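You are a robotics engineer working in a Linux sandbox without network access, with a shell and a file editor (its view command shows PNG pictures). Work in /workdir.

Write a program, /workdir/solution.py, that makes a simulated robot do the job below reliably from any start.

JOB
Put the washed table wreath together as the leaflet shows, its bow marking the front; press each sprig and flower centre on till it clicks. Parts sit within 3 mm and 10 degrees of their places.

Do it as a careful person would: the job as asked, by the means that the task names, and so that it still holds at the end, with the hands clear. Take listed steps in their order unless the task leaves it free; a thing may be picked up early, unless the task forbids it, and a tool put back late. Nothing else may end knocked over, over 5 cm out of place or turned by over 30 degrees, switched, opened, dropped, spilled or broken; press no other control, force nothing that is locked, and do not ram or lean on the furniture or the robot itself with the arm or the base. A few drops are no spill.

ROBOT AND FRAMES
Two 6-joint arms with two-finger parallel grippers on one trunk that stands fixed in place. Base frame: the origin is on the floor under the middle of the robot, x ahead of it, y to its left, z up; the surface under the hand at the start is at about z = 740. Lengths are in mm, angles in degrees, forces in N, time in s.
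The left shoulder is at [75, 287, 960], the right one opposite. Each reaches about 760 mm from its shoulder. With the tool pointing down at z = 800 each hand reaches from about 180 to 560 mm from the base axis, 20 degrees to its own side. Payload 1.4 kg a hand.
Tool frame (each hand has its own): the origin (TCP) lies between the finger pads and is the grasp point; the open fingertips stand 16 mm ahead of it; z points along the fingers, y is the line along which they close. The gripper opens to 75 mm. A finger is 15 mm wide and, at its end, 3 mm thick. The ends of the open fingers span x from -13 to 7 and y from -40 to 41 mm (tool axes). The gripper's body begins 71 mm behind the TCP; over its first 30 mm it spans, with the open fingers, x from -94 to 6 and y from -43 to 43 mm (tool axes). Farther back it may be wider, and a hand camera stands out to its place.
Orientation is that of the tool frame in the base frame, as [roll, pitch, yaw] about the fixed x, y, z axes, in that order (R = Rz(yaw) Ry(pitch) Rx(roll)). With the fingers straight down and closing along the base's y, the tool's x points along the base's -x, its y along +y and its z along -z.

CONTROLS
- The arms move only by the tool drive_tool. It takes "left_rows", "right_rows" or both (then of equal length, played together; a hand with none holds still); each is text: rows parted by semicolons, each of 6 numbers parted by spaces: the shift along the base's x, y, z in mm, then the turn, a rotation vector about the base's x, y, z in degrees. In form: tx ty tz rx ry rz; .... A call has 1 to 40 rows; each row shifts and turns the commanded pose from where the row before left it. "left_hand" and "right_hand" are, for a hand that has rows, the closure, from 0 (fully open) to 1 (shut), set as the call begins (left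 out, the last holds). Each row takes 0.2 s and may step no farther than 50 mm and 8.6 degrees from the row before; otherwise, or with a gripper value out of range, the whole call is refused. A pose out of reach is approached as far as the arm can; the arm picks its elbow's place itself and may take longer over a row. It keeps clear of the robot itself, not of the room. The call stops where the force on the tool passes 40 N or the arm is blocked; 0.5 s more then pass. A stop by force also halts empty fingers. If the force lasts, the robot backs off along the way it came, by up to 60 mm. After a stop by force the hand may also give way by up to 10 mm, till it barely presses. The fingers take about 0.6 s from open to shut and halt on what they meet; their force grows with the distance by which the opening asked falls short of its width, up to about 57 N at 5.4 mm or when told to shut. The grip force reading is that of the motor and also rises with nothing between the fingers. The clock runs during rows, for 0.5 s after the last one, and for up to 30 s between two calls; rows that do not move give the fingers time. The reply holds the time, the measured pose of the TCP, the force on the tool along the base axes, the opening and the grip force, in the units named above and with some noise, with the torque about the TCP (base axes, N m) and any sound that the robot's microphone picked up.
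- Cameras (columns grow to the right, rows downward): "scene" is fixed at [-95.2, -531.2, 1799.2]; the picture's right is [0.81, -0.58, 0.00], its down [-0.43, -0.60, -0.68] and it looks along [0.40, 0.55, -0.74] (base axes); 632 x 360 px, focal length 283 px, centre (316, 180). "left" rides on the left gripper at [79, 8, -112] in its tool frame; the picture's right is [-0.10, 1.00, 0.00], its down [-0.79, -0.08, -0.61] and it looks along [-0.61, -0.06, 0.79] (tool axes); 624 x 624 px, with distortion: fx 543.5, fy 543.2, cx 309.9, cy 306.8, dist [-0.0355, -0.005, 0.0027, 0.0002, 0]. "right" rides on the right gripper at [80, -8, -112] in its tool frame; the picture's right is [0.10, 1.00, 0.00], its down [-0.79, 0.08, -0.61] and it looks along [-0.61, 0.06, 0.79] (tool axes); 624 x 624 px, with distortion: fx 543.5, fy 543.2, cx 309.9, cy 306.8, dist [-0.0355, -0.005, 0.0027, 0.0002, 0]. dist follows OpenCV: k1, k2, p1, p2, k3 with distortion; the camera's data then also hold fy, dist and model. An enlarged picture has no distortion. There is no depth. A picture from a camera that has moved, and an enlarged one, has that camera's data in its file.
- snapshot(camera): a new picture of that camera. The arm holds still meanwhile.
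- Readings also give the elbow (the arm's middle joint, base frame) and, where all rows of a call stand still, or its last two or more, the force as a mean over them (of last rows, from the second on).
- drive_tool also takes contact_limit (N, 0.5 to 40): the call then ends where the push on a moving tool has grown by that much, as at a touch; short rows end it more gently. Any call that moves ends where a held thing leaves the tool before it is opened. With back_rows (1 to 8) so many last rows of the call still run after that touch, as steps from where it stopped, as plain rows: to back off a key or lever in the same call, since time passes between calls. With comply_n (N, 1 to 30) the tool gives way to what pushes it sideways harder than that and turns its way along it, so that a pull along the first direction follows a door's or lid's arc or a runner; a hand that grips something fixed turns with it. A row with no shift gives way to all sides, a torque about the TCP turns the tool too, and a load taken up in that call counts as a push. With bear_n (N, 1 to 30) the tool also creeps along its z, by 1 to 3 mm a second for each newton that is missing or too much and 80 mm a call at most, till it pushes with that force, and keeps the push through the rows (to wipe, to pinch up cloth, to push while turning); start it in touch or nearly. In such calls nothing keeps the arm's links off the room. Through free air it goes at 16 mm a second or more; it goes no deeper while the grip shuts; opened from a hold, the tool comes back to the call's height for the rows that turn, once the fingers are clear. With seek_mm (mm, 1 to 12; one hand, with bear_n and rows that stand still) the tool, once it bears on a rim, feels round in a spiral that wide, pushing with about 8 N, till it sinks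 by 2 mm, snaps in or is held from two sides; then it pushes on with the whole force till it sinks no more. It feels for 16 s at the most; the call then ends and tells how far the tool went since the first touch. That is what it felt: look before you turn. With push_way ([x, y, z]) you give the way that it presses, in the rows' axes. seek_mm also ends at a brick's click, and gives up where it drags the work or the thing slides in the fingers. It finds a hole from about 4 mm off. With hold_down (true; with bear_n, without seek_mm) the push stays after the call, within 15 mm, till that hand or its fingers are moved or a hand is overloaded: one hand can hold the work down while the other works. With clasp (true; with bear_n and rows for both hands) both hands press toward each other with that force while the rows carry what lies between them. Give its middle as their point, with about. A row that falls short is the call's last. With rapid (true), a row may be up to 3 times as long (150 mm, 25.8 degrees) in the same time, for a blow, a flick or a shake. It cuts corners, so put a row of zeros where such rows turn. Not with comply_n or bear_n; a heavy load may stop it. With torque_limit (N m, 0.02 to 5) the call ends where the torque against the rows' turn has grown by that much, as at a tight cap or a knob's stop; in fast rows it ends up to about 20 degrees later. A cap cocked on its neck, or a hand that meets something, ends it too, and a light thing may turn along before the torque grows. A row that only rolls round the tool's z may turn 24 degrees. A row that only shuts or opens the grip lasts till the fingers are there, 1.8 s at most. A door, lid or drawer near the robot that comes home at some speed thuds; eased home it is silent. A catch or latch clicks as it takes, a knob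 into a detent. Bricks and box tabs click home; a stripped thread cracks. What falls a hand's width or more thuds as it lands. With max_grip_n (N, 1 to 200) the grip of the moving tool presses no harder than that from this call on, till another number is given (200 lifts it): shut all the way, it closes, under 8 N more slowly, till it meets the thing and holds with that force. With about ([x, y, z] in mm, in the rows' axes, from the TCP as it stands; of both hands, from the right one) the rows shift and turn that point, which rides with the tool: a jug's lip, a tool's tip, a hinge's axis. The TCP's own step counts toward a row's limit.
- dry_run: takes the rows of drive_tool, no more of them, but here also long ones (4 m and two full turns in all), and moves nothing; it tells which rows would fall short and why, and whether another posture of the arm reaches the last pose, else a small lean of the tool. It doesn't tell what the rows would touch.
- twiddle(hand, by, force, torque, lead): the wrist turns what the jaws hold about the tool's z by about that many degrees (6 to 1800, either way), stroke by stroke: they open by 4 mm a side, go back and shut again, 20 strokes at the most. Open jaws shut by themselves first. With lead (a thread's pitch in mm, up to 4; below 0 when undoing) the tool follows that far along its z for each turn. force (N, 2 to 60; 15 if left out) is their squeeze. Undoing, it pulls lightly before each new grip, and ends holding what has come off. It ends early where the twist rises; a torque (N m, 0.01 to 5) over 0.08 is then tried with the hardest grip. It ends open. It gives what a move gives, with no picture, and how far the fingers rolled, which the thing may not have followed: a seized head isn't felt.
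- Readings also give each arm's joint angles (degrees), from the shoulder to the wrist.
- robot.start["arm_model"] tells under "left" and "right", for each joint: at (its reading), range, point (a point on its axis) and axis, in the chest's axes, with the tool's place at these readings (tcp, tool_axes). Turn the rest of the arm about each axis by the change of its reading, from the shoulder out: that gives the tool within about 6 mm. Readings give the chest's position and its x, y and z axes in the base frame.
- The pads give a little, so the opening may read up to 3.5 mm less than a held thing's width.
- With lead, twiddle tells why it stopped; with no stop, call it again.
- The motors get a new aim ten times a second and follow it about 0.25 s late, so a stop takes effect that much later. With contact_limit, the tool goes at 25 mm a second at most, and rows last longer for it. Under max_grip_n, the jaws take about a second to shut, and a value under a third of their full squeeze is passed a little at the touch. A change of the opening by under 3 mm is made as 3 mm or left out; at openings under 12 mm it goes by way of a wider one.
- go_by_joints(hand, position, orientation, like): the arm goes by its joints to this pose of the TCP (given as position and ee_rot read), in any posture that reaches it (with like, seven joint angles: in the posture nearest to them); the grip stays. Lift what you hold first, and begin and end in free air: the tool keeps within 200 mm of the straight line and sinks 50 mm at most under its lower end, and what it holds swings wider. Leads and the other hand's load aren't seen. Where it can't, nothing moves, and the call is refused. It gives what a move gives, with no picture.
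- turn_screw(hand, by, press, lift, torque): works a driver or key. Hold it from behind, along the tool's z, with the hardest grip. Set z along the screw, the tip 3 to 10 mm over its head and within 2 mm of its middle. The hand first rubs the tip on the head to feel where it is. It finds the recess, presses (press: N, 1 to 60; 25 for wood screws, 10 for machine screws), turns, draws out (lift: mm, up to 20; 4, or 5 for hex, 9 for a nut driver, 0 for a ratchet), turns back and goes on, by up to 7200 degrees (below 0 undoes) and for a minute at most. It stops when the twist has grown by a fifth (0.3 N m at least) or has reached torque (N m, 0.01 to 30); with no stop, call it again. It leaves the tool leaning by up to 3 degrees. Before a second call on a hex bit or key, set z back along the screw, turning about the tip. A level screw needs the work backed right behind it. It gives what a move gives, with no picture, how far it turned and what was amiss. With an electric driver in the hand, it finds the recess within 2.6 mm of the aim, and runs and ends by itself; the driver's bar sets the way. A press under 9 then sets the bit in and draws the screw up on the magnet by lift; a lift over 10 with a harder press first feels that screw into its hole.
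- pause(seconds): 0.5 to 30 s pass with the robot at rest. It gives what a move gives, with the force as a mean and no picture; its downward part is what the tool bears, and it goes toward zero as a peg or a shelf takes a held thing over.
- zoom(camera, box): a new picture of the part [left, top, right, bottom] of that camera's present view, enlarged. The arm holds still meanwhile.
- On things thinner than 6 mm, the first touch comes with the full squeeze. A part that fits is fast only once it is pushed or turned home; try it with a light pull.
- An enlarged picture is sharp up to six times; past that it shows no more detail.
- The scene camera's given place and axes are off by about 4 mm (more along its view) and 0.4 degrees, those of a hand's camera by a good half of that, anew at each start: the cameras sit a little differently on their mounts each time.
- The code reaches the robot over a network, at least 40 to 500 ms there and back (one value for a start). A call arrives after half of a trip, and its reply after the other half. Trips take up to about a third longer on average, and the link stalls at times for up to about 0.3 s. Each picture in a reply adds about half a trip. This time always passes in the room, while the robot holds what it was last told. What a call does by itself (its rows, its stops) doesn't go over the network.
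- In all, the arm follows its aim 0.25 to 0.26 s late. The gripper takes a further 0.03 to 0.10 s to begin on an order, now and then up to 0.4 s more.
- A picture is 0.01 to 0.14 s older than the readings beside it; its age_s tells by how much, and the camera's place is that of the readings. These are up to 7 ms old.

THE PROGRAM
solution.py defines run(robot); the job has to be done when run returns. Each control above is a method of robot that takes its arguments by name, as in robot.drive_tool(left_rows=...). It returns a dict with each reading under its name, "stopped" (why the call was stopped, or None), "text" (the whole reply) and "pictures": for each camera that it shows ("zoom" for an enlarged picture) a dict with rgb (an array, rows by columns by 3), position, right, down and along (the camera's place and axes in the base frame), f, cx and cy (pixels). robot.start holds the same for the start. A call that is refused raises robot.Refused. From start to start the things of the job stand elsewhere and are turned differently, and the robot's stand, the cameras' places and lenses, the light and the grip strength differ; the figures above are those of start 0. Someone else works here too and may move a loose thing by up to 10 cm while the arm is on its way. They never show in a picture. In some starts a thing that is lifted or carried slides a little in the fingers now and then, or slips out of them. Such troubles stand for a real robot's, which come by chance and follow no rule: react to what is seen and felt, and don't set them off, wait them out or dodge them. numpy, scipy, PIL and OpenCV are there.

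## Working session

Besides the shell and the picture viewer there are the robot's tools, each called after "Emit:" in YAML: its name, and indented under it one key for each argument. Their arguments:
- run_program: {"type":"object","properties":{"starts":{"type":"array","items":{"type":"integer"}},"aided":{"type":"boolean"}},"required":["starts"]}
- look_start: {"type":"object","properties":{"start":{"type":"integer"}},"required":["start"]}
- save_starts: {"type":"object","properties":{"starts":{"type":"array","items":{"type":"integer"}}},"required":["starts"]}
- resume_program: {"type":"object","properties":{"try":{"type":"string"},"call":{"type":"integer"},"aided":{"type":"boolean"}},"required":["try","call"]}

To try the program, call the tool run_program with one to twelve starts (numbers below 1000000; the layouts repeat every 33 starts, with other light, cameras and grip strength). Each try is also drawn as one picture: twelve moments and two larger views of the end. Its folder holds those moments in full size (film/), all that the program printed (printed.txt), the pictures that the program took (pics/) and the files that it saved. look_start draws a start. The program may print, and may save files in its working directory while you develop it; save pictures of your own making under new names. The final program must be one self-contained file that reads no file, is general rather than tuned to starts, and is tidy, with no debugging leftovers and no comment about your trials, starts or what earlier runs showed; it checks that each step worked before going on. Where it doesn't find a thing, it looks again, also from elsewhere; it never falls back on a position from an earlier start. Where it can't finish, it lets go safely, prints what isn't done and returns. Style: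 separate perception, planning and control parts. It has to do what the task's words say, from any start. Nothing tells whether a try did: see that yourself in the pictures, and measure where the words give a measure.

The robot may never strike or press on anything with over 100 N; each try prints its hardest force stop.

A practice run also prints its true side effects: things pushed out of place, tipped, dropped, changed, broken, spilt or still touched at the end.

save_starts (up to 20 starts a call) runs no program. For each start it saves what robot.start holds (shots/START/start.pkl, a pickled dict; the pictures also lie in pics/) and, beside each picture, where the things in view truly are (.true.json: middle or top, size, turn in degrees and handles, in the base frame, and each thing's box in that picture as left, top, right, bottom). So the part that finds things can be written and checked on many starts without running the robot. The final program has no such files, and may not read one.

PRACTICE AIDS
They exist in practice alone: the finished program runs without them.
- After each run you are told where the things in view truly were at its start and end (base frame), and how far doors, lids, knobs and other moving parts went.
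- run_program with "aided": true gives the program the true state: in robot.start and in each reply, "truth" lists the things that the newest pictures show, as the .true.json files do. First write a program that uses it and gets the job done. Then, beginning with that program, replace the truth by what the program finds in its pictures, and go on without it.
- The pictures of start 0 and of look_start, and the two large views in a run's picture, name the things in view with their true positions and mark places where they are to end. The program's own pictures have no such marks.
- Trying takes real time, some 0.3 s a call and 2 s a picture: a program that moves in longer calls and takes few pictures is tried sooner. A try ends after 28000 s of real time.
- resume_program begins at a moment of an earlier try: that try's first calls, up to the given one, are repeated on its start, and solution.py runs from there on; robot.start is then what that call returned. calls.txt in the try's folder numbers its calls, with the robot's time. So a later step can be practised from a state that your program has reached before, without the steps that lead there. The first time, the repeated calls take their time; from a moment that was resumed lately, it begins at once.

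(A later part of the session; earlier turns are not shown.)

```bash
cd /workdir && wc -l src/*.py dev.py && cat src/00_head.py src/10_geometry.py src/20_model.py
```

```text
    17 src/00_head.py
   283 src/10_geometry.py
   334 src/20_model.py
   195 src/30_ring.py
    94 src/35_colour.py
   240 src/40_parts.py
   156 src/45_aim.py
   188 src/50_routes.py
   318 src/55_holds.py
   178 src/70_control.py
   392 src/80_job.py
    98 dev.py
  2493 total
"""Puts the table wreath together: candle, berry sprigs, leaf sprigs, flowers, flower centres."""

import re
from collections import Counter
from contextlib import suppress
from copy import copy
from dataclasses import dataclass, field
from functools import cached_property, lru_cache, partial
from itertools import product

import cv2
import numpy as np
from scipy.ndimage import map_coordinates
from scipy.optimize import least_squares
from scipy.spatial import cKDTree
from scipy.spatial.transform import Rotation

# ======================================================================================
# GEOMETRY (mm and degrees; a pose is a 4 x 4 matrix, and most helpers take stacks)
# ======================================================================================

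X, Y, Z = np.eye(3)
HANDS = ("left", "right")


def unit(v):
    v = np.asarray(v, float)
    return v / np.maximum(np.linalg.norm(v, axis=-1, keepdims=True), 1e-9)


def norm(v):
    return np.linalg.norm(v, axis=-1)


def heading(deg):
    a = np.radians(deg)
    return np.stack([np.cos(a), np.sin(a), np.zeros_like(a)], -1)


def bearing(v):
    return np.degrees(np.arctan2(v[..., 1], v[..., 0]))


def angle_between(a, b):
    return np.degrees(np.arccos(np.clip((unit(a) * unit(b)).sum(-1), -1, 1)))


def turn(axis, deg):
    """Rotation matrices about one axis."""
    x, y, z = unit(axis)
    cross = np.array([[0, -z, y], [z, 0, -x], [-y, x, 0]])
    a = np.radians(np.asarray(deg, float))[..., None, None]
    return np.eye(3) + np.sin(a) * cross + (1 - np.cos(a)) * (cross @ cross)


def from_rotvec(v):
    return Rotation.from_rotvec(v, degrees=True).as_matrix()


def to_rotvec(matrix):
    return Rotation.from_matrix(matrix).as_rotvec(degrees=True)


def pose(position=(0, 0, 0), rotation=np.eye(3)):
    position, rotation = np.asarray(position, float), np.asarray(rotation, float)
    out = np.zeros(np.broadcast_shapes(position.shape[:-1], rotation.shape[:-2]) + (4, 4))
    out[..., :3, :3], out[..., :3, 3], out[..., 3, 3] = rotation, position, 1
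    return out


def inverse(frame):
    back = np.swapaxes(frame[..., :3, :3], -1, -2)
    return pose(-(back @ frame[..., :3, 3:])[..., 0], back)


def apply(frame, points):
    """Points (n, 3) or one point, given in a frame (or in each of a stack), in the outer frame."""
    points = np.asarray(points, float)
    if points.ndim == 1:
        return frame[..., :3, :3] @ points + frame[..., :3, 3]
    return points @ np.swapaxes(frame[..., :3, :3], -1, -2) + frame[..., None, :3, 3]


def shifted(frame, step):
    return pose(frame[..., :3, 3] + step, frame[..., :3, :3])


def nudged(frame, six):
    """The frame shifted and turned by six numbers in its own axes."""
    return frame @ pose(six[:3], from_rotvec(six[3:6]))


def axis_frame(origin, axis, x_hint=X):
    """A frame with its z along the axis."""
    z = unit(axis)
    x = x_hint if abs(z @ unit(x_hint)) < 0.99 else np.roll(x_hint, 1)
    x = unit(x - z * (x @ z))
    return pose(origin, np.stack([x, np.cross(z, x), z], -1))


def tool_down(yaw, pitch=0.0, lean=0.0):
    """Fingers down, the camera's side facing away from yaw; pitch tips the fingers toward yaw."""
    return turn(Z, yaw) @ turn(X, lean) @ turn(Y, -np.asarray(pitch, float)) @ np.diag([-1.0, 1.0, -1.0])


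class Kinematics:
    """Closed-form kinematics of one arm: yaw, three parallel pitches, wrist yaw and roll."""

    JOINTS = [0, 1, 3, 4, 5, 6]
    STRAIGHT = np.array([0.0, 0.0, 90.0, 0.0, 90.0, 0.0])

    def __init__(self, start, hand):
        model = start["arm_model"][hand]
        chest = pose(start["chest position"], np.array(start["chest axes"]).T)
        at = np.array(model["at"])[self.JOINTS]
        axes = unit(np.array(model["axis"])[self.JOINTS])
        points = np.array(model["point"], float)[self.JOINTS]
        tool = pose(model["tcp"], Rotation.from_matrix(np.array(model["tool_axes"]).T).as_matrix())
        self.start_tool = chest @ tool
        self.limits = np.array(model["range"])[self.JOINTS]
        moved = pose()
        for i in range(6):
            spin = turn(axes[i], self.STRAIGHT[i] - at[i])
            step = pose(points[i] - spin @ points[i], spin)
            points[i], axes[i] = apply(moved, points[i]), moved[:3, :3] @ axes[i]
            moved = moved @ step
        self.signs = np.sign([axes[0, 2], 1, 1, 1, axes[4, 2], axes[5, 0]])
        self.base = apply(chest, [points[0, 0], points[0, 1], points[1, 2]])
        self.shoulder = (points[1, 0] - points[0, 0]) * X
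        self.upper, self.fore = (points[2] - points[1]) * [0, 0, 1], (points[3] - points[2]) * [1, 0, 1]
        self.wrist = (points[4, 0] - points[3, 0]) * X
        self.tool_offset = ((moved @ tool)[:3, 3] - points[3] - self.wrist) * [1, 0, 1]
        self.tool_axes = np.array([[0.0, 0, 1], [0, 1, 0], [-1, 0, 0]])

    def chain(self, joints):
        """The tool's pose, and the shoulder, elbow, wrist pitch and wrist yaw points."""
        a = (np.asarray(joints, float) - self.STRAIGHT) * self.signs
        plane = turn(Z, a[..., 0])
        pitch = np.cumsum(a[..., 1:4], -1)
        links = [plane @ turn(Y, pitch[..., i]) for i in range(3)]
        points = [self.base + plane @ self.shoulder]
        for link, vector in zip(links, (self.upper, self.fore, self.wrist)):
            points.append(points[-1] + link @ vector)
        hand = links[2] @ turn(Z, a[..., 4]) @ turn(X, a[..., 5])
        return pose(points[-1] + hand @ self.tool_offset, hand @ self.tool_axes), np.stack(points, -2)

    def forward(self, joints):
        return self.chain(joints)[0]

    def inverse(self, tool):
        """Joint angles for the pose; NaN where it lies beyond the arm's length."""
        hand = tool[..., :3, :3] @ self.tool_axes.T
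        wrist = tool[..., :3, 3] - hand @ self.tool_offset - self.base
        yaw = bearing(wrist)
        local = turn(Z, -yaw) @ hand
        swing = np.degrees(np.arcsin(np.clip(local[..., 1, 0], -1, 1)))
        pitch = np.degrees(np.arctan2(-local[..., 2, 0], local[..., 0, 0]))
        roll = np.degrees(np.arctan2(-local[..., 1, 2], local[..., 1, 1]))
        out = norm(wrist[..., :2]) - self.shoulder[0] - self.wrist[0] * np.cos(np.radians(pitch))
        up = wrist[..., 2] + self.wrist[0] * np.sin(np.radians(pitch))
        upper, fore, span = norm(self.upper), norm(self.fore), np.hypot(out, up)
        with np.errstate(invalid="ignore"):
            bend = np.degrees(np.arccos((span**2 - upper**2 - fore**2) / (2 * upper * fore)))
            lift = np.degrees(np.arccos((span**2 + upper**2 - fore**2) / (2 * upper * span)))
        shoulder = np.degrees(np.arctan2(out, up)) - lift
        elbow = bend - np.degrees(np.arctan2(self.fore[0], self.fore[2]))
        return np.stack([yaw, shoulder, elbow, pitch - shoulder - elbow, swing, roll], -1) * self.signs + self.STRAIGHT

    def margin(self, joints):
        """Degrees to the nearest joint limit, the stretched elbow included."""
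        low = self.limits[:, 0].copy()
        low[2] = max(low[2], 22.0)
        low[4] = max(low[4], 14.0)
        high = np.minimum(self.limits[:, 1], [180, 180, 180, 180, 166, 180])
        return np.nan_to_num(np.minimum(joints - low, high - joints).min(-1), nan=-99.0)

    def jacobian(self, joints):
        """The tool's shift (mm) and turn (degrees) per degree of each joint."""
        here, there = self.forward(joints), self.forward(joints + 0.01 * np.eye(6))
        return np.hstack([there[:, :3, 3] - here[:3, 3], to_rotvec(there[:, :3, :3] @ here[:3, :3].T)]).T / 0.01


class View:
    """One picture with its lens and the pose that the camera is believed to have."""

    def __init__(self, picture):
        self.rgb = np.asarray(picture["rgb"])
        axes = np.array([picture["right"], picture["down"], picture["along"]], float).T
        self.stated = pose(picture["position"], Rotation.from_matrix(axes).as_matrix())
        self.pose = self.stated
        self.focal = np.array([picture["f"], picture.get("fy", picture["f"])], float)
        self.middle = np.array([picture["cx"], picture["cy"]], float) - 0.5
        self.distortion = np.array(picture.get("dist", np.zeros(5)), float)
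        self.size = np.array(self.rgb.shape[1::-1])
        self.arm, self.joints, self.hidden = None, None, None

    @cached_property
    def labels(self):
        return label_colours(self)

    @property
    def eye(self):
        return self.pose[:3, 3]

    def project(self, points, camera=None):
        camera = self.pose if camera is None else camera
        local = (np.asarray(points, float) - camera[:3, 3]) @ camera[:3, :3]
        depth = np.maximum(local[..., 2], 1.0)
        x, y = np.clip(local[..., 0] / depth, -1.6, 1.6), np.clip(local[..., 1] / depth, -1.6, 1.6)
        k1, k2, p1, p2, k3 = self.distortion
        r2 = x * x + y * y
        gain = 1 + r2 * (k1 + r2 * (k2 + r2 * k3))
        bent = np.stack([x * gain + 2 * p1 * x * y + p2 * (r2 + 2 * x * x),
                         y * gain + p1 * (r2 + 2 * y * y) + 2 * p2 * x * y], -1)
        return bent * self.focal + self.middle

    def ray(self, pixels):
        pixels = np.asarray(pixels, float)
        matrix = np.array([[self.focal[0], 0, self.middle[0]], [0, self.focal[1], self.middle[1]], [0, 0, 1]])
        flat = cv2.undistortPoints(pixels.reshape(-1, 1, 2), matrix, self.distortion).reshape(-1, 2)
        return unit(np.c_[flat, np.ones(len(flat))] @ self.pose[:3, :3].T).reshape(pixels.shape[:-1] + (3,))

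    def on_level(self, pixels, height):
        ray = self.ray(pixels)
        return self.eye + ray * ((height - self.eye[2]) / np.minimum(ray[..., 2], -1e-3))[..., None]

    def scale(self, point):
        """Pixels per millimetre at the point."""
        return self.focal[0] / max((point - self.eye) @ self.pose[:3, 2], 1.0)

    def inside(self, pixels, border=0):
        return ((pixels >= border) & (pixels <= self.size - 1 - border)).all(-1)


def sample(image, pixels):
    return map_coordinates(image, [pixels[..., 1], pixels[..., 0]], order=1, mode="nearest")


def grid(*axes):
    """All combinations of the given values, one array for each axis."""
    return [values.ravel() for values in np.meshgrid(*[np.asarray(a, float) for a in axes], indexing="ij")]


def hoops(*rings, count=8):
    """Points on circles, each given as (height, radius)."""
    return np.vstack([radius * heading((np.arange(count) + k / 2) * 360.0 / count) + height * Z for k, (height, radius) in enumerate(rings)])


def between(first, second, count):
    """Poses on the straight way from one pose to another, without the first."""
    shares = np.linspace(0, 1, count + 1)[1:, None]
    swing = to_rotvec(second[:3, :3] @ first[:3, :3].T)
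    return pose(first[:3, 3] + shares * (second[:3, 3] - first[:3, 3]), from_rotvec(shares * swing) @ first[:3, :3])


class Solid:
    """A box, or a cylinder along z, given by its middle and its half sizes."""

    def __init__(self, frame, half, is_round=False):
        self.back, self.half, self.is_round = inverse(frame), np.array(half, float), is_round
        reach = np.abs(frame[:3, :3]) @ self.half
        self.low, self.high = frame[:3, 3] - reach, frame[:3, 3] + reach

    def distance(self, points):
        beyond = np.abs(apply(self.back, points))
        if self.is_round:
            beyond = np.stack([np.hypot(beyond[:, 0], beyond[:, 1]), beyond[:, 2]], -1)
        beyond = beyond - self.half[-beyond.shape[1]:]
        return norm(np.maximum(beyond, 0)) + np.minimum(beyond.max(1), 0)


def cylinder_solid(frame, x, y, low, high, radius):
    return Solid(frame @ pose([x, y, (low + high) / 2]), (radius, radius, (high - low) / 2), True)


def box_solid(frame, xs, ys, zs):
    bounds = np.array([xs, ys, zs], float)
    return Solid(frame @ pose(bounds.mean(1)), (bounds[:, 1] - bounds[:, 0]) / 2)


def clearance(centres, radii, solids, limit=25.0):
    """For each set of balls (sets, balls, 3), the least gap to the solids, up to the limit."""
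    gaps = np.full(centres.shape[:2], float(limit))
    if not gaps.size:
        return np.zeros(len(centres))
    reach = np.broadcast_to(radii, gaps.shape[1:])[:, None] + limit
    low, high = centres.min(0) - reach, centres.max(0) + reach
    for solid in solids:
        near = np.flatnonzero(((low < solid.high) & (high > solid.low)).all(1))
        if len(near):
            found = solid.distance(centres[:, near].reshape(-1, 3)).reshape(len(centres), -1)
            gaps[:, near] = np.minimum(gaps[:, near], found - (reach[near, 0] - limit))
    return gaps.min(1)


def ball_gap(centres, radii, other_centres, other_radii):
    """The least gap between two sets of balls; either may be a stack of sets."""
    squared = ((centres**2).sum(-1)[..., :, None] + (other_centres**2).sum(-1)[..., None, :]
               - 2 * centres @ np.swapaxes(other_centres, -1, -2))
    return (np.sqrt(np.maximum(squared, 0)) - radii[:, None] - other_radii).min((-1, -2))


# ======================================================================================
# MODEL: the things of the job, the arms, and what is known of the table
# ======================================================================================

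TABLE_Z = 740.0
TRAY_Z, RIM_TOP = 744.0, 752.0
TRAY_HALF = np.array([150.0, 105.0])
TRAY_PEGS = {"left": np.stack(grid((-108, -36, 36, 108), (-43, 43), [756]), 1), "right": np.stack(grid((31, 109), (-45, 45), [760]), 1)}

# The ring's frame lies on the floor under its middle, with x toward the bow.
PLATE_RADIUS, PLATE_TOP = 121.0, 750.0
PEG_CIRCLE = 88.0
RING_RADIUS, RING_TOP = 104.0, 767.0
PEG_TOP, PEG_RADIUS = 779.0, 2.4
STEM_RADIUS, FLANGE_Z, FLANGE_RADIUS, STEM_TOP = 3.4, 803.0, 8.0, 818.0
FLOWER_HUB, HOLDER_TOP = 809.0, 762.0
BOW = np.stack(grid((104, 108, 112), np.arange(-16, 17, 2), (758, 762, 766)), 1)

# What the leaflet shows on the twelve pegs, anticlockwise from the bow as seen from above.
LEAFLET = ("berry", "purple", "leaf", "berry", "pink", "leaf") * 2
PEGS = PEG_CIRCLE * heading(15.0 + 30.0 * np.arange(12))
STEMS = (1, 4, 7, 10)

NAMES = {"candle": "candle", "berry": "berry sprig", "leaf": "leaf sprig", "pink": "pink flower", "purple": "purple flower", "centre": "flower centre"}
FAMILY = {"candle": "candle", "berry": "sprig", "leaf": "sprig", "pink": "flower", "purple": "flower", "centre": "centre"}

# The firm body of each part, as cylinders (bottom, top, radius) on its axis.
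SHAPES = {"candle": ((0, 90, 25), (90, 107, 4)), "sprig": ((0, 14, 6.5), (14, 61, 16)),
          "flower": ((0, 8, 24),), "centre": ((0, 16, 9),)}
CROWN = hoops((15, 9), (20, 23), (37, 19), (60, 10), count=16)

# The robot's own bench, mast and shoulders, and how far out it can take things from the table.
SHOULDER, REACH = (75.0, 287.0), 715.0
HOME = {"left": pose([270, 300, 985], tool_down(-10)), "right": pose([270, -270, 985], tool_down(15))}
STAND = [box_solid(pose(), (-150, 175), (-450, 450), (800, 890)), box_solid(pose(), (-110, 60), (-60, 60), (890, 1700)),
         cylinder_solid(pose(), 60, 300, 890, 1005, 66), cylinder_solid(pose(), 60, -300, 890, 1005, 66)]


def room_solids(middle, surveyed):
    """Keep-outs: the wall at the counter's right end with what hangs there, and the leaflet till it has been seen."""
    frame = pose(middle)
    found = [box_solid(frame, (-900, 600), (-900, -610), (740, 1400)), box_solid(frame, (-900, -130), (-900, -545), (820, 1200))]
    return found if surveyed else found + [box_solid(frame, (215, 600), (-260, 200), (740, 1040))]


def peg_cylinders(index):
    """One peg as rows of x, y, bottom, top, radius."""
    x, y, _ = PEGS[index]
    if index not in STEMS:
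        return [(x, y, RING_TOP, PEG_TOP, PEG_RADIUS)]
    return [(x, y, RING_TOP, FLANGE_Z - 0.2, STEM_RADIUS), (x, y, FLANGE_Z - 0.2, FLANGE_Z, FLANGE_RADIUS),
            (x, y, FLANGE_Z, STEM_TOP, PEG_RADIUS)]


def cylinder_points(cylinder, count=16):
    x, y, low, high, radius = cylinder
    rim = radius * heading(np.arange(count) * 360.0 / count) + [x, y, 0]
    return np.vstack([rim + low * Z, rim + high * Z])


@dataclass(eq=False)
class Part:
    """A loose or fitted part; its frame lies in the middle of its underside, with z along its axis."""
    kind: str
    frame: np.ndarray
    views: list = field(default_factory=list)

    @property
    def family(self):
        return FAMILY[self.kind]

    @property
    def shape(self):
        return SHAPES[self.family]

    @property
    def length(self):
        return self.shape[-1][1]

    @property
    def radius(self):
        return max(radius for _, _, radius in self.shape)

    @property
    def axis(self):
        return self.frame[:3, 2]

    @property
    def middle(self):
        return apply(self.frame, self.length / 2 * Z)

    @property
    def upright(self):
        return self.axis[2] > 0.7

    def fills(self, opening, widest=np.inf):
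        """Whether fingers that have shut to this opening have the part's body between them."""
        return 2 * self.radius - 7 < opening < widest + 2.8

    def solids(self, wider=0.0):
        return [cylinder_solid(self.frame, 0, 0, low, high, radius + wider) for low, high, radius in self.shape]

    def outline(self):
        """Point sets whose hulls cover what shows of the part."""
        pieces = [cylinder_points((0, 0) + piece, 12) for piece in self.shape]
        return [apply(self.frame, points) for points in ([pieces[0], CROWN] if self.family == "sprig" else pieces)]

    def hull(self):
        """Points on the part's rims and walls, in its own frame."""
        return np.vstack([cylinder_points((0, 0, low + inset, high - inset, radius), 12) for low, high, radius in self.shape
                          for inset in np.arange(0, (high - low) / 2 - 3, 14)])


@dataclass(eq=False)
class Seat:
    """A part's place on the ring: where its underside belongs, and how far it slides on to get there."""
    kind: str
    spot: np.ndarray
    depth: float
    clicks: bool
    filled: bool = False
    clicked: bool = False

    @property
    def done(self):
        return self.filled and self.clicked == self.clicks

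    def frame(self, ring):
        return ring @ pose(self.spot)


def leaflet_steps():
    """The seats, step by step in the leaflet's order."""
    def sprigs(kind):
        return [Seat(kind, PEGS[i] + RING_TOP * Z, PEG_TOP - RING_TOP, True) for i in range(12) if LEAFLET[i] == kind]
    return [[Seat("candle", PLATE_TOP * Z, HOLDER_TOP - PLATE_TOP, False)], sprigs("berry"), sprigs("leaf"),
            [Seat(LEAFLET[i], PEGS[i] + FLANGE_Z * Z, STEM_TOP - FLANGE_Z, False) for i in STEMS],
            [Seat("centre", PEGS[i] + FLOWER_HUB * Z, STEM_TOP - FLOWER_HUB, True) for i in STEMS]]


def finger_corners(width, side):
    """Corner points (tool frame) of the thin front and of the thick root of one finger."""
    def slab(z, x_low, thickness):
        return [(x, side * (width / 2 + y), z) for x in (x_low, 6.5) for y in (0, thickness)]
    waist = slab(-18, -39, 8)
    return np.array(slab(16, -6.5, 3) + waist, float), np.array(waist + slab(-50, -86, 28) + slab(-72, -86, 28), float)


@lru_cache(maxsize=None)
def gripper_balls(hand, width):
    """The gripper with its camera as balls in the tool frame: centres and radii."""
    balls = []
    for z, x_low, radius, count in ((14.5, -8, 1.5, 4), (11, -12, 1.7, 5), (7, -16, 2, 5), (2, -21, 2.3, 5), (-4, -27, 2.7, 6),
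                                    (-10, -33, 3.2, 6), (-17, -41, 4.2, 6), (-25, -50, 6, 6), (-35, -64, 9, 5),
                                    (-47, -84, 13, 5), (-60, -88, 14, 5)):
        balls += [(x, side * (width / 2 + radius), z, radius) for x in np.linspace(x_low + radius, 7.5 - radius, count) for side in (-1, 1)]
    balls += [(x, y, -85, 15) for x in (-80, -56, -32, -9) for y in (-30, 0, 30)]
    balls += [(-44, 0, z, 37) for z in (-118, -148, -178)]
    aside = 8 if hand == "left" else -8
    balls += [(x, aside * x / 85, -123, 7) for x in range(0, 70, 11)] + [(85, aside, -122, 20)]
    return np.array(balls, float)[:, :3], np.array(balls, float)[:, 3]


class Arm:
    """What is known of one arm. Joint angles are given as the motors read them, less the play in the gears."""

    STIFFNESS = np.array([80.0, 80, 80, 10, 10, 10])

    def __init__(self, start, hand):
        self.hand = hand
        self.kinematics = Kinematics(start, hand)
        self.stated_mount = inverse(self.kinematics.start_tool) @ View(start["pictures"][hand]).stated
        self.set_errors(np.zeros(17))
        self.play = np.zeros(6)
        self.white = np.full(3, 180.0)
        self.held, self.hold, self.in_hand = None, None, None
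        self.take_in(start)

    def set_errors(self, values):
        """Six joint zeros, the camera's seat on the gripper, and the shoulder's shift and lean."""
        base = pose(self.kinematics.base)
        self.errors, self.offsets = values, values[:6]
        self.mount = nudged(self.stated_mount, values[6:12])
        self.seat = nudged(base, np.r_[values[12:], 0]) @ inverse(base)

    def take_in(self, reply):
        rotation = Rotation.from_euler("xyz", reply[self.hand + "_ee_rot"], degrees=True).as_matrix()
        self.joints = self.kinematics.inverse(pose(reply[self.hand + "_position"], rotation)) - self.play
        self.width = reply[self.hand + "_width"]
        self.force = np.array(reply[self.hand + "_force"])
        if self.held:
            self.held.frame = self.tool @ self.in_hand

    def grasp(self, part, hold):
        """The fingers have shut on the part: they centre it between them, and leave it be in their plane."""
        meant = inverse(hold.tools(0.0))
        aside = apply(inverse(self.tool), part.middle) - apply(meant, part.length / 2 * Z)
        self.held, self.hold, part.views = part, hold, []
        self.place_in_hand(shifted(meant, aside * [1, 0, 1]))

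    def place_in_hand(self, in_hand):
        self.in_hand, self.held.frame = in_hand, self.tool @ in_hand

    def release(self):
        part, self.held = self.held, None
        return part

    def bend(self, joints):
        """What the joints' zeros and the links' weight add to the readings."""
        angles = np.radians(joints - Kinematics.STRAIGHT)
        pitch, none = angles[..., 1:4].sum(-1), 0 * angles[..., 0]
        return self.offsets + np.stack([none, 0.37 * np.sin(angles[..., 1]), none, 0.86 * np.cos(pitch),
                                        -0.69 * np.sin(pitch) * np.sin(angles[..., 4]), none], -1)

    def tool_at(self, joints):
        return self.seat @ self.kinematics.forward(joints + self.bend(joints))

    def solve(self, tool):
        joints = self.kinematics.inverse(inverse(self.seat) @ tool)
        return joints - self.bend(joints - self.bend(joints))

    def margin(self, joints):
        return self.kinematics.margin(joints)

    def yielding(self, joints, point):
        """The joints are springs (N m per radian): by how many degrees each has to be commanded
        past the posture for each newton with which the point is to push straight down."""
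        jacobian = self.kinematics.jacobian(joints)
        rise = np.degrees(jacobian[2]) + np.cross(jacobian[3:].T, point - self.tool_at(joints)[:3, 3])[:, 2]
        return -np.degrees(rise / 1000 / self.STIFFNESS)

    @property
    def home(self):
        return self.solve(HOME[self.hand])

    @property
    def tool(self):
        return self.tool_at(self.joints)

    def link_balls(self, joints):
        """The forearm and the wrist as balls."""
        tool, points = self.kinematics.chain(joints + self.offsets)
        tool, points = self.seat @ tool, apply(self.seat, points)
        elbow, pitch, swing = points[..., 1:2, :], points[..., 2:3, :], points[..., 3:4, :]
        outer = np.cross(tool[..., None, :3, 2], unit(np.cross(pitch - elbow, pitch - points[..., :1, :])))
        forearm = elbow + (pitch - elbow) * np.linspace(0, 1, 6)[:, None]
        return np.concatenate([forearm, swing, swing + 45 * unit(outer), swing - 45 * unit(outer)], -2), np.full(9, 46.0)

    def balls(self, joints, width, loaded=False):
        """The arm and its gripper as balls; if loaded, with what it holds and the room that this takes if it slides down."""
        tool, (centres, radii), links = self.tool_at(joints), gripper_balls(self.hand, round(width)), self.link_balls(joints)
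        groups = [(apply(tool, centres), radii), links]
        if loaded and self.held:
            load = apply(tool @ self.in_hand, self.held.hull())
            groups += [(load - share * self.held.length * Z, np.zeros(load.shape[-2])) for share in (0, 0.28)]
        return np.concatenate([centres for centres, _ in groups], -2), np.concatenate([radii for _, radii in groups])

    def own_gap(self, joints):
        """How far the camera and the gripper stay from the arm's own upper arm."""
        tool, points = self.kinematics.chain(joints)
        upper = points[..., :1, :] + (points[..., 1:2, :] - points[..., :1, :]) * np.linspace(0, 0.8, 6)[:, None]
        return ball_gap(apply(tool, [(85, 0, -122), (-44, 0, -100), (0, 0, 0)]), np.array([24.0, 60, 30]), upper, np.full(6, 42.0))

    def solids(self, joints=None, width=None):
        """The arm as an obstacle, with what it holds."""
        joints = self.joints if joints is None else joints
        tool, side = self.tool_at(joints), (width or self.width) / 2
        found = [box_solid(tool, (-42, 10), (-side - 12, side + 12), (-20, 19)), box_solid(tool, (-96, 10), (-side - 32, side + 32), (-72, -20)),
                 box_solid(tool, (-96, 10), (-48, 48), (-200, -72)), box_solid(tool, (0, 108), (-30, 30), (-145, -99))]
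        found += [cylinder_solid(pose(centre), 0, 0, -radius, radius, radius) for centre, radius in zip(*self.link_balls(joints))]
        return found + (Part(self.held.kind, tool @ self.in_hand).solids() if self.held else [])


class World:
    """What is known of the table: the ring, the trays, the loose parts and the fitted ones."""

    def __init__(self):
        self.ring = None
        self.middle = None
        self.room, self.clutter = [], []
        self.trays, self.tray_pegs = [], []
        self.loose = []
        self.bare = np.zeros((0, 3))
        self.steps = leaflet_steps()
        self.surveyed = False

    @property
    def fitted(self):
        return [Part(seat.kind, seat.frame(self.ring)) for step in self.steps for seat in step if seat.filled]

    def bare_pegs(self):
        """What still shows of the pegs, as cylinders in the ring's frame."""
        tops = [seat.spot + SHAPES[FAMILY[seat.kind]][0][1] * Z for step in self.steps for seat in step if seat.filled]
        found = []
        for x, y, low, high, radius in (cylinder for index in range(12) for cylinder in peg_cylinders(index)):
            low = max([low] + [top[2] for top in tops if np.hypot(top[0] - x, top[1] - y) < 1])
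            found += [(x, y, low, high, radius)] if high > low else []
        return found

    def wanted(self):
        """How many parts of each kind are still to be fitted."""
        return Counter(seat.kind for step in self.steps for seat in step if not seat.filled)

    def floor(self, point):
        """The height of what a part rests on at this spot."""
        inside = [(np.abs(apply(inverse(tray), point)[:2]) < TRAY_HALF).all() for tray in self.trays]
        return TRAY_Z if any(inside) else TABLE_Z

    def part_solids(self, without=None):
        return [solid for part in self.loose if part is not without for solid in part.solids()]

    def fixtures(self):
        """The ring with what is on it, and the trays' rims and pegs."""
        found = [solid for part in self.fitted for solid in part.solids()]
        if self.ring is not None:
            found += [cylinder_solid(self.ring, 0, 0, TABLE_Z, PLATE_TOP, PLATE_RADIUS), cylinder_solid(self.ring, 0, 0, TABLE_Z, RING_TOP, RING_RADIUS)]
            found += [cylinder_solid(self.ring, *c) for index in range(12) for c in peg_cylinders(index)]
        x, y = TRAY_HALF
        found += [box_solid(tray, xs, ys, (TABLE_Z, RIM_TOP)) for tray in self.trays for xs, ys in
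                  (((-x, 6 - x), (-y, y)), ((x - 6, x), (-y, y)), ((-x, x), (-y, 6 - y)), ((-x, x), (y - 6, y)))]
        return found + [cylinder_solid(pose(), x, y, TRAY_Z, top, PEG_RADIUS) for x, y, top in self.tray_pegs]

    def floors(self):
        """The table's top and the trays' bottoms. Till the table has been seen, anything may stand on it."""
        table = box_solid(pose(), (0, 2000), (-2000, 2000), (0, TABLE_Z if self.surveyed else 858))
        return [table] + [Solid(shifted(tray, TABLE_Z * Z), np.r_[TRAY_HALF, TRAY_Z - TABLE_Z]) for tray in self.trays]

    def surroundings(self):
        return STAND + self.room + self.clutter

    def solids(self, without=None):
        return self.surroundings() + self.floors() + self.fixtures() + self.part_solids(without)
```

```bash
cd /workdir && cat src/30_ring.py src/35_colour.py
```

```text
# ======================================================================================
# PERCEPTION: outlines, the ring, and the arms' calibration on it
# ======================================================================================

def fill_hulls(view, point_sets):
    mask = np.zeros(view.rgb.shape[:2], np.uint8)
    for points in point_sets:
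        hull = cv2.convexHull(view.project(points).astype(np.float32))
        cv2.fillConvexPoly(mask, np.round(np.clip(hull, -9000, 9000) * 16).astype(np.int32), 1, shift=4)
    return mask


def gripper_mask(view, tool, width, grow=10):
    """Where a hand's own camera sees its gripper."""
    parts = [corners for side in (-1, 1) for corners in finger_corners(width, side)]
    parts.append(np.array([(x, y, z) for x in (-60, 6) for y in (-70, 70) for z in (-95, -68)], float))
    mask = fill_hulls(view, [apply(tool, corners) for corners in parts])
    reach = int(grow * view.focal[0] / 540)
    return cv2.distanceTransform(1 - mask, cv2.DIST_L2, 3) <= reach


def cylinder_outline(view, frame, cylinders, step=2.0):
    """Points (in the frame) on the joint outline of upright cylinders, and its normals in the picture."""
    eye = apply(inverse(frame), view.eye)
    points, tangents, outwards = [], [], []
    for x, y, low, high, radius in cylinders:
        toward, distance = bearing(eye - [x, y, 0]), np.hypot(eye[0] - x, eye[1] - y)
        half = np.degrees(np.arccos(min(1.0, radius / max(distance, 1e-6))))
        count = int(np.clip(4 * radius / step + 1, 4, 40))
        spread = (np.arange(count) + 0.5) / count
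        far, near = toward + half + (360 - 2 * half) * spread, toward - half + 2 * half * spread
        rims = [(far if eye[2] > high else near, high), (near if eye[2] > low else far, low)]
        for angles, level in rims if distance > radius else [(360 * spread, high if eye[2] > high else low)]:
            points.append(radius * heading(angles) + [x, y, level])
            tangents.append(heading(angles + 90))
            outwards.append(heading(angles))
        count = int((high - low) / step)
        for angle in (toward - half, toward + half) if distance > 2 * radius and count else ():
            levels = low + (high - low) * (np.arange(count) + 0.5) / count
            points.append(radius * heading(angle) + [x, y, 0] + levels[:, None] * Z)
            tangents.append(np.tile(Z, (count, 1)))
            outwards.append(np.tile(heading(angle), (count, 1)))
    points, tangents, outwards = map(np.vstack, (points, tangents, outwards))
    pixels = view.project(apply(frame, points))
    along = view.project(apply(frame, points + 0.1 * tangents)) - pixels
    normals = unit(along[:, ::-1] * [1, -1])
    normals *= np.sign((normals * (view.project(apply(frame, points + 0.1 * outwards)) - pixels)).sum(1))[:, None]
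    covered = fill_hulls(view, [apply(frame, cylinder_points(c, 24)) for c in cylinders])
    free = view.inside(pixels, 8) & (sample(covered, pixels + 3 * normals) == 0)
    return points[free], normals[free]


def find_edges(strength, member, pixels, normals, reach, least, blur=1.0):
    """Along each normal, where the strength falls most on leaving the member mask."""
    steps = np.arange(-reach - 2 * blur, reach + 2.01 * blur, 0.5 * blur)
    line = pixels[:, None] + steps[None, :, None] * normals[:, None]
    values, inside = sample(strength, line), sample(member, line) > 0.5
    fall, steps = values[:, :-4] - values[:, 4:], steps[2:-2]
    usable = fall * (inside[:, :-4] | np.c_[inside[:, :2], inside[:, :-6]])
    best = np.clip((usable * np.exp(-0.5 * (steps / (1.2 * reach))**2)).argmax(1), 1, len(steps) - 2)
    rows = np.arange(len(pixels))
    before, at, after = fall[rows, best - 1], fall[rows, best], fall[rows, best + 1]
    fine = np.clip(0.5 * (before - after) / np.minimum(before - 2 * at + after, -1e-6), -1, 1) * 0.5 * blur
    return pixels + (steps[best] + fine)[:, None] * normals, usable[rows, best] > least


def peg_colour(view):
    """How much greener than red each pixel is, and which pixels have the pegs' green."""
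    red, green, blue = cv2.split(cv2.GaussianBlur(view.rgb.astype(np.float32), (0, 0), 0.7))
    return green - red, ((green > 1.15 * red + 3) & (green > 1.3 * blue + 3)).astype(np.float32)


def fit_cylinders(view, frame, cylinders, colour, reaches, slack):
    """The frame moved till the cylinders' outline lies on the coloured edges; slack is how far each
    of its six freedoms may be off. Also gives the edges found and the share of the outline that matched."""
    strength, member = colour
    pivot = pose(np.mean([(c[0], c[1], c[3]) for c in cylinders], axis=0))
    start, change = frame @ pivot, np.zeros(6)
    for reach in reaches:
        points, normals = cylinder_outline(view, frame, cylinders)
        if len(points) < 6:
            return frame, None, 0.0
        edges, found = find_edges(strength, member, view.project(apply(frame, points)), normals, reach, 5.0)
        if found.sum() < 6:
            return frame, None, 0.0
        points, normals, edges = points[found], normals[found], edges[found]

        def misfit(six):
            moved = nudged(start, six * slack) @ inverse(pivot)
            across = ((view.project(apply(moved, points)) - edges) * normals).sum(1)
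            return np.r_[np.sign(across) * np.sqrt(np.log1p((4 * across / reach)**2)), six]
        change = least_squares(misfit, change, method="lm").x
        frame = nudged(start, change * slack) @ inverse(pivot)
    close = np.abs(((view.project(apply(frame, points)) - edges) * normals).sum(1)) < 0.4 * reaches[-1]
    return frame, (points[close], normals[close], edges[close]), close.sum() / len(found)


def top_down(view, height, x_range, y_range, cell):
    """The picture laid flat on a level: cell positions, their pixels, and their colours."""
    xs, ys = np.arange(*x_range, cell), np.arange(*y_range, cell)
    cells = np.stack(np.meshgrid(xs, ys, [height], indexing="ij"), -1)[:, :, 0]
    pixels = view.project(cells).astype(np.float32)
    pixels[((cells - view.eye) @ view.pose[:3, 2]) < 20] = -99
    return cells, pixels, cv2.remap(view.rgb, pixels, None, cv2.INTER_LINEAR)


def spot_ring(view, hidden):
    """The middle of the dark ring on its pale plate, and how well it matches (0 to 1)."""
    cell = 3.0
    cells, pixels, flat = top_down(view, 757.0, (100, 800), (-400, 500), cell)
    seen = view.inside(pixels) & (sample(hidden.astype(np.uint8), pixels) == 0)
    pale = np.log(flat[..., 2].astype(np.float32) + 12)
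    span = np.arange(-42, 43) * cell
    radius = np.hypot(span[:, None], span[None])
    bright = ((radius > 36) & (radius < 64)) | ((radius > 110) & (radius < 118)) | (radius < 22)
    dark = (radius > 76) & (radius < 100)

    def total(image, kernel):
        return cv2.filter2D((image * seen).astype(np.float32), -1, kernel.astype(np.float32), borderType=cv2.BORDER_CONSTANT)
    counts = [np.maximum(total(np.ones_like(pale), k), 1) for k in (bright, dark)]
    means = [total(pale, k) / n for k, n in zip((bright, dark), counts)]
    spread = sum(total(pale**2, k) / n - m**2 for k, n, m in zip((bright, dark), counts, means)) / 2
    gap = np.maximum(means[0] - means[1], 0) / 2
    score = gap**2 / (gap**2 + spread + 0.01) * np.minimum(1, np.minimum(counts[0] / bright.sum(), counts[1] / dark.sum()) / 0.55)
    best = np.unravel_index(score.argmax(), score.shape)
    return cells[best] * [1, 1, 0], float(score[best])


def match_pegs(view, ring, colour, pegs, shift, spins):
    """Coarse search: the ring's pose that lays most of the pegs on green."""
    points = np.array([(x, y, level) for i in pegs for x, y, low, high, _ in peg_cylinders(i) for level in [(low + high) / 2]])
    between = np.array([turn(Z, 15) @ PEGS[i] + RING_TOP * Z for i in pegs])
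    distance = cv2.distanceTransform((colour[1] == 0).astype(np.uint8), cv2.DIST_L2, 3)
    steps = np.arange(-shift, shift + 1, 3)
    offsets = np.stack(np.meshgrid(steps, steps), -1).reshape(-1, 2)
    toward = unit(view.eye - apply(ring, RING_TOP * Z))
    best = (np.inf,)
    for spin in spins:
        for nearer in (-12, 0, 12):
            trial = shifted(ring @ pose(rotation=turn(Z, spin)), nearer * toward)
            pixels = np.round(view.project(apply(trial, np.vstack([points, between])))[None] + offsets[:, None]).astype(int)
            seen = view.inside(pixels)
            pixels = np.clip(pixels, 0, view.size - 1)
            gaps = distance[pixels[..., 1], pixels[..., 0]]
            cost = np.where(seen, np.minimum(gaps, 12), 9)[:, :len(points)].sum(1) + 6 * (seen & (gaps < 1))[:, len(points):].sum(1)
            if cost.min() < best[0]:
                best = (cost.min(), trial, offsets[cost.argmin()])
    _, trial, offset = best
    swing = view.pose @ pose(rotation=from_rotvec(np.degrees([-offset[1], offset[0], 0] / view.focal[0])))
    wanted = view.project(apply(trial, points)) + offset
    trial = swing @ inverse(view.pose) @ trial @ pose(RING_TOP * Z)
    fine = least_squares(lambda six: np.r_[(view.project(apply(nudged(trial, six), points - RING_TOP * Z)) - wanted).ravel(), 3 * six[3:5]],
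                         np.zeros(6), method="lm").x
    return nudged(trial, fine) @ pose(-RING_TOP * Z)


def fit_ring(view, ring, shift=60, spins=np.arange(-8, 9, 2), pegs=range(12)):
    """The ring's pose as this picture shows it, with the matched edges; None if it isn't seen well."""
    colour = peg_colour(view)
    cylinders = [c for i in pegs for c in peg_cylinders(i)]
    ring = match_pegs(view, ring, colour, pegs, shift, spins)
    ring, edges, share = fit_cylinders(view, ring, cylinders, colour, (10, 6, 4, 3, 2.5), np.array([30, 30, 30, 8, 8, 8.0]))
    if edges is None or share < 0.5 or len(edges[0]) < 150:
        return None
    return ring, edges


def bow_votes(view, ring):
    """How much red lies where the bow would be, for each quarter turn of the ring."""
    red, green, blue = cv2.split(cv2.GaussianBlur(view.rgb.astype(np.float32), (0, 0), 1.0))
    mask = ((red > 2.2 * green) & (red > 1.9 * blue) & (red > 30)).astype(np.float32)
    pixels = [view.project(apply(ring @ pose(rotation=turn(Z, 90 * k)), BOW)) for k in range(4)]
    return np.array([(sample(mask, p) * view.inside(p)).mean() for p in pixels])


def calibrate(arms, sightings, ring):
    """Fit the arms' errors and the ring's place to sightings of (arm, joints, ring as seen from the camera).
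    Gives the ring, and the widest gap that is left."""
    probes = np.vstack([PEGS[::3] + PEG_TOP * Z, [[0, 0, 860.0]]])
    groups = [(arm, *map(np.array, zip(*[s[1:] for s in sightings if s[0] is arm]))) for arm in arms if any(s[0] is arm for s in sightings)]

    def unpack(values):
        for arm, own in zip(arms, values[:34].reshape(2, 17)):
            arm.set_errors(own)
        return ring @ pose([values[34], values[35], 0], turn(Z, values[36]))

    def gaps(values):
        placed = apply(unpack(values), probes)
        return np.concatenate([apply(arm.tool_at(joints) @ arm.mount @ seen, probes) - placed for arm, joints, seen in groups])

    expected = np.r_[np.tile([0.5, 0.6, 0.5, 2, 1.5, 3, 1.5, 1.5, 2, 0.15, 0.15, 0.15, 8, 3, 2.5, 0.2, 1.0], 2), 100, 100, 30]
    values = least_squares(lambda v: np.r_[gaps(v).ravel() / 0.6, v / expected], np.zeros(37), loss="soft_l1", f_scale=2.0).x
    return unpack(values), norm(gaps(values)).max()


# ======================================================================================
# PERCEPTION: colours
# ======================================================================================

COLOURS = ("unseen", "other", "wood", "grey", "cream", "amber", "yellow", "pink", "purple", "red", "tube", "leaf", "dark")
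CODE = {name: code for code, name in enumerate(COLOURS)}


def plate_colour(view, ring):
    """The colour of the plate inside the ring, which serves as this camera's white."""
    pixels = view.project(apply(ring, 50 * heading(np.arange(0, 360, 5.0)) + PLATE_TOP * Z))
    pixels = pixels[view.inside(pixels) & (sample(view.hidden, pixels) == 0)]
    return np.array([np.median(sample(view.rgb[..., channel], pixels)) for channel in range(3)], float)


def chroma(view, blur=0.8):
    """Per pixel, as logarithms and against the camera's white: red over green, blue over green, brightness."""
    red, green, blue = cv2.split(np.log((cv2.GaussianBlur(view.rgb.astype(np.float32), (0, 0), blur) / view.arm.white + 0.022).astype(np.float32)))
    return red - green, blue - green, np.maximum(np.maximum(red, green), blue)


def label_colours(view):
    """For each pixel, the code of its colour."""
    red, blue, light = chroma(view, 0.8 * max(1.0, view.focal[0] / 1100))
    shaded = (light < -1.6) & (blue > -0.8) & (blue < -0.25) & (red < 0.1)
    tests = {
        "grey": (red > -0.16) & (red < 0.12) & (blue > -0.07) & (blue < 0.25) & (light > -1.3),
        "cream": (red > -0.03) & (red < 0.17) & (blue <= -0.07) & (blue > -0.5) & (light > -1.5),
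        "amber": (red > 0.1) & (red < 0.5) & (blue < -0.42),
        "wood": (red > 0.1) & (red < 0.45) & (np.abs(blue + 1.35 * red) < 0.11 + 0.1 * red) & (light > -1.6),
        "yellow": (red > 0.1) & (red < 0.5) & (blue < -0.55 - 0.7 * red),
        "red": (red > 0.55) & (blue > -0.22),
        "pink": (red > 0.3) & (blue > 0.24 * red + 0.02),
        "purple": (blue > 0.3) & (blue > 1.3 * red) & (red > 0),
        "dark": ((red < -0.27) & (light < -0.8)) | ((red < -0.12) & (light < -2.0)) | shaded,
        "leaf": (red < -0.1 - 0.13 * (blue + 0.4)) & (red < 0.05) & (blue < -0.36) & (blue < 0.95 * red - 0.05) & ~shaded,
        "tube": (red < -0.16 + 0.21 * blue) & (blue < 0.95 * red - 0.05) & (blue > -1.15) & (light > -1.7),
    }
    labels = np.full(red.shape, CODE["other"], np.uint8)
    for name, passed in tests.items():
        labels[passed] = CODE[name]
    tube = (labels == CODE["tube"]).astype(np.uint8)
    speck = cv2.getStructuringElement(cv2.MORPH_ELLIPSE, (2 * int(view.focal[0] / 200) + 1,) * 2)
    labels[tube > cv2.morphologyEx(tube, cv2.MORPH_OPEN, speck)] = CODE["leaf"]
    labels[view.hidden] = CODE["unseen"]
    return labels


class Evidence:
    """The colours in a few pictures, to be asked about points in space."""

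    def __init__(self, views, blur=1.2):
        self.views, self.blur = views, blur
        self.labels = [view.labels for view in views]
        self.masks = {}

    def mask(self, index, names):
        if (index, names) not in self.masks:
            found = np.array([name in names for name in COLOURS], np.float32)[self.labels[index]]
            self.masks[index, names] = cv2.GaussianBlur(found, (0, 0), self.blur * self.views[index].focal[0] / 300)
        return self.masks[index, names]

    def count(self, points, names):
        """For points (rows, columns, 3): in how many pictures they have these colours, and in how many they show."""
        hits, seen = np.zeros((2,) + points.shape[:-1], np.float32)
        for index, view in enumerate(self.views):
            pixels = view.project(points).astype(np.float32)
            hits += cv2.remap(self.mask(index, names), pixels, None, cv2.INTER_LINEAR)
            seen += cv2.remap(self.mask(index, COLOURS[1:]), pixels, None, cv2.INTER_LINEAR)
        return hits, seen

    def share(self, points, names):
        hits, seen = self.count(points, names)
        return hits / (seen + 0.15)

    def mean_share(self, points, names):
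        hits, seen = self.count(points, names)
        return hits.mean(1) / (seen.mean(1) + 0.12)

    def masked(self, hulls):
        """The same evidence, with what the hulls of these point sets cover counted as unseen."""
        rest = copy(self)
        rest.labels = [np.where(fill_hulls(view, hulls), CODE["unseen"], labels) for view, labels in zip(self.views, self.labels)]
        rest.masks = {}
        return rest

    def without(self, parts):
        return self.masked([points for part in parts for points in part.outline()])

    def without_ring(self, world):
        hulls = [cylinder_points((0, 0, PLATE_TOP, PEG_TOP, RING_RADIUS + 12), 24)] + [cylinder_points(peg_cylinders(i)[1][:2] + (RING_TOP, STEM_TOP, 10)) for i in STEMS]
        return self.masked([apply(world.ring, points) for points in hulls] + [points for part in world.fitted for points in part.outline()])
```

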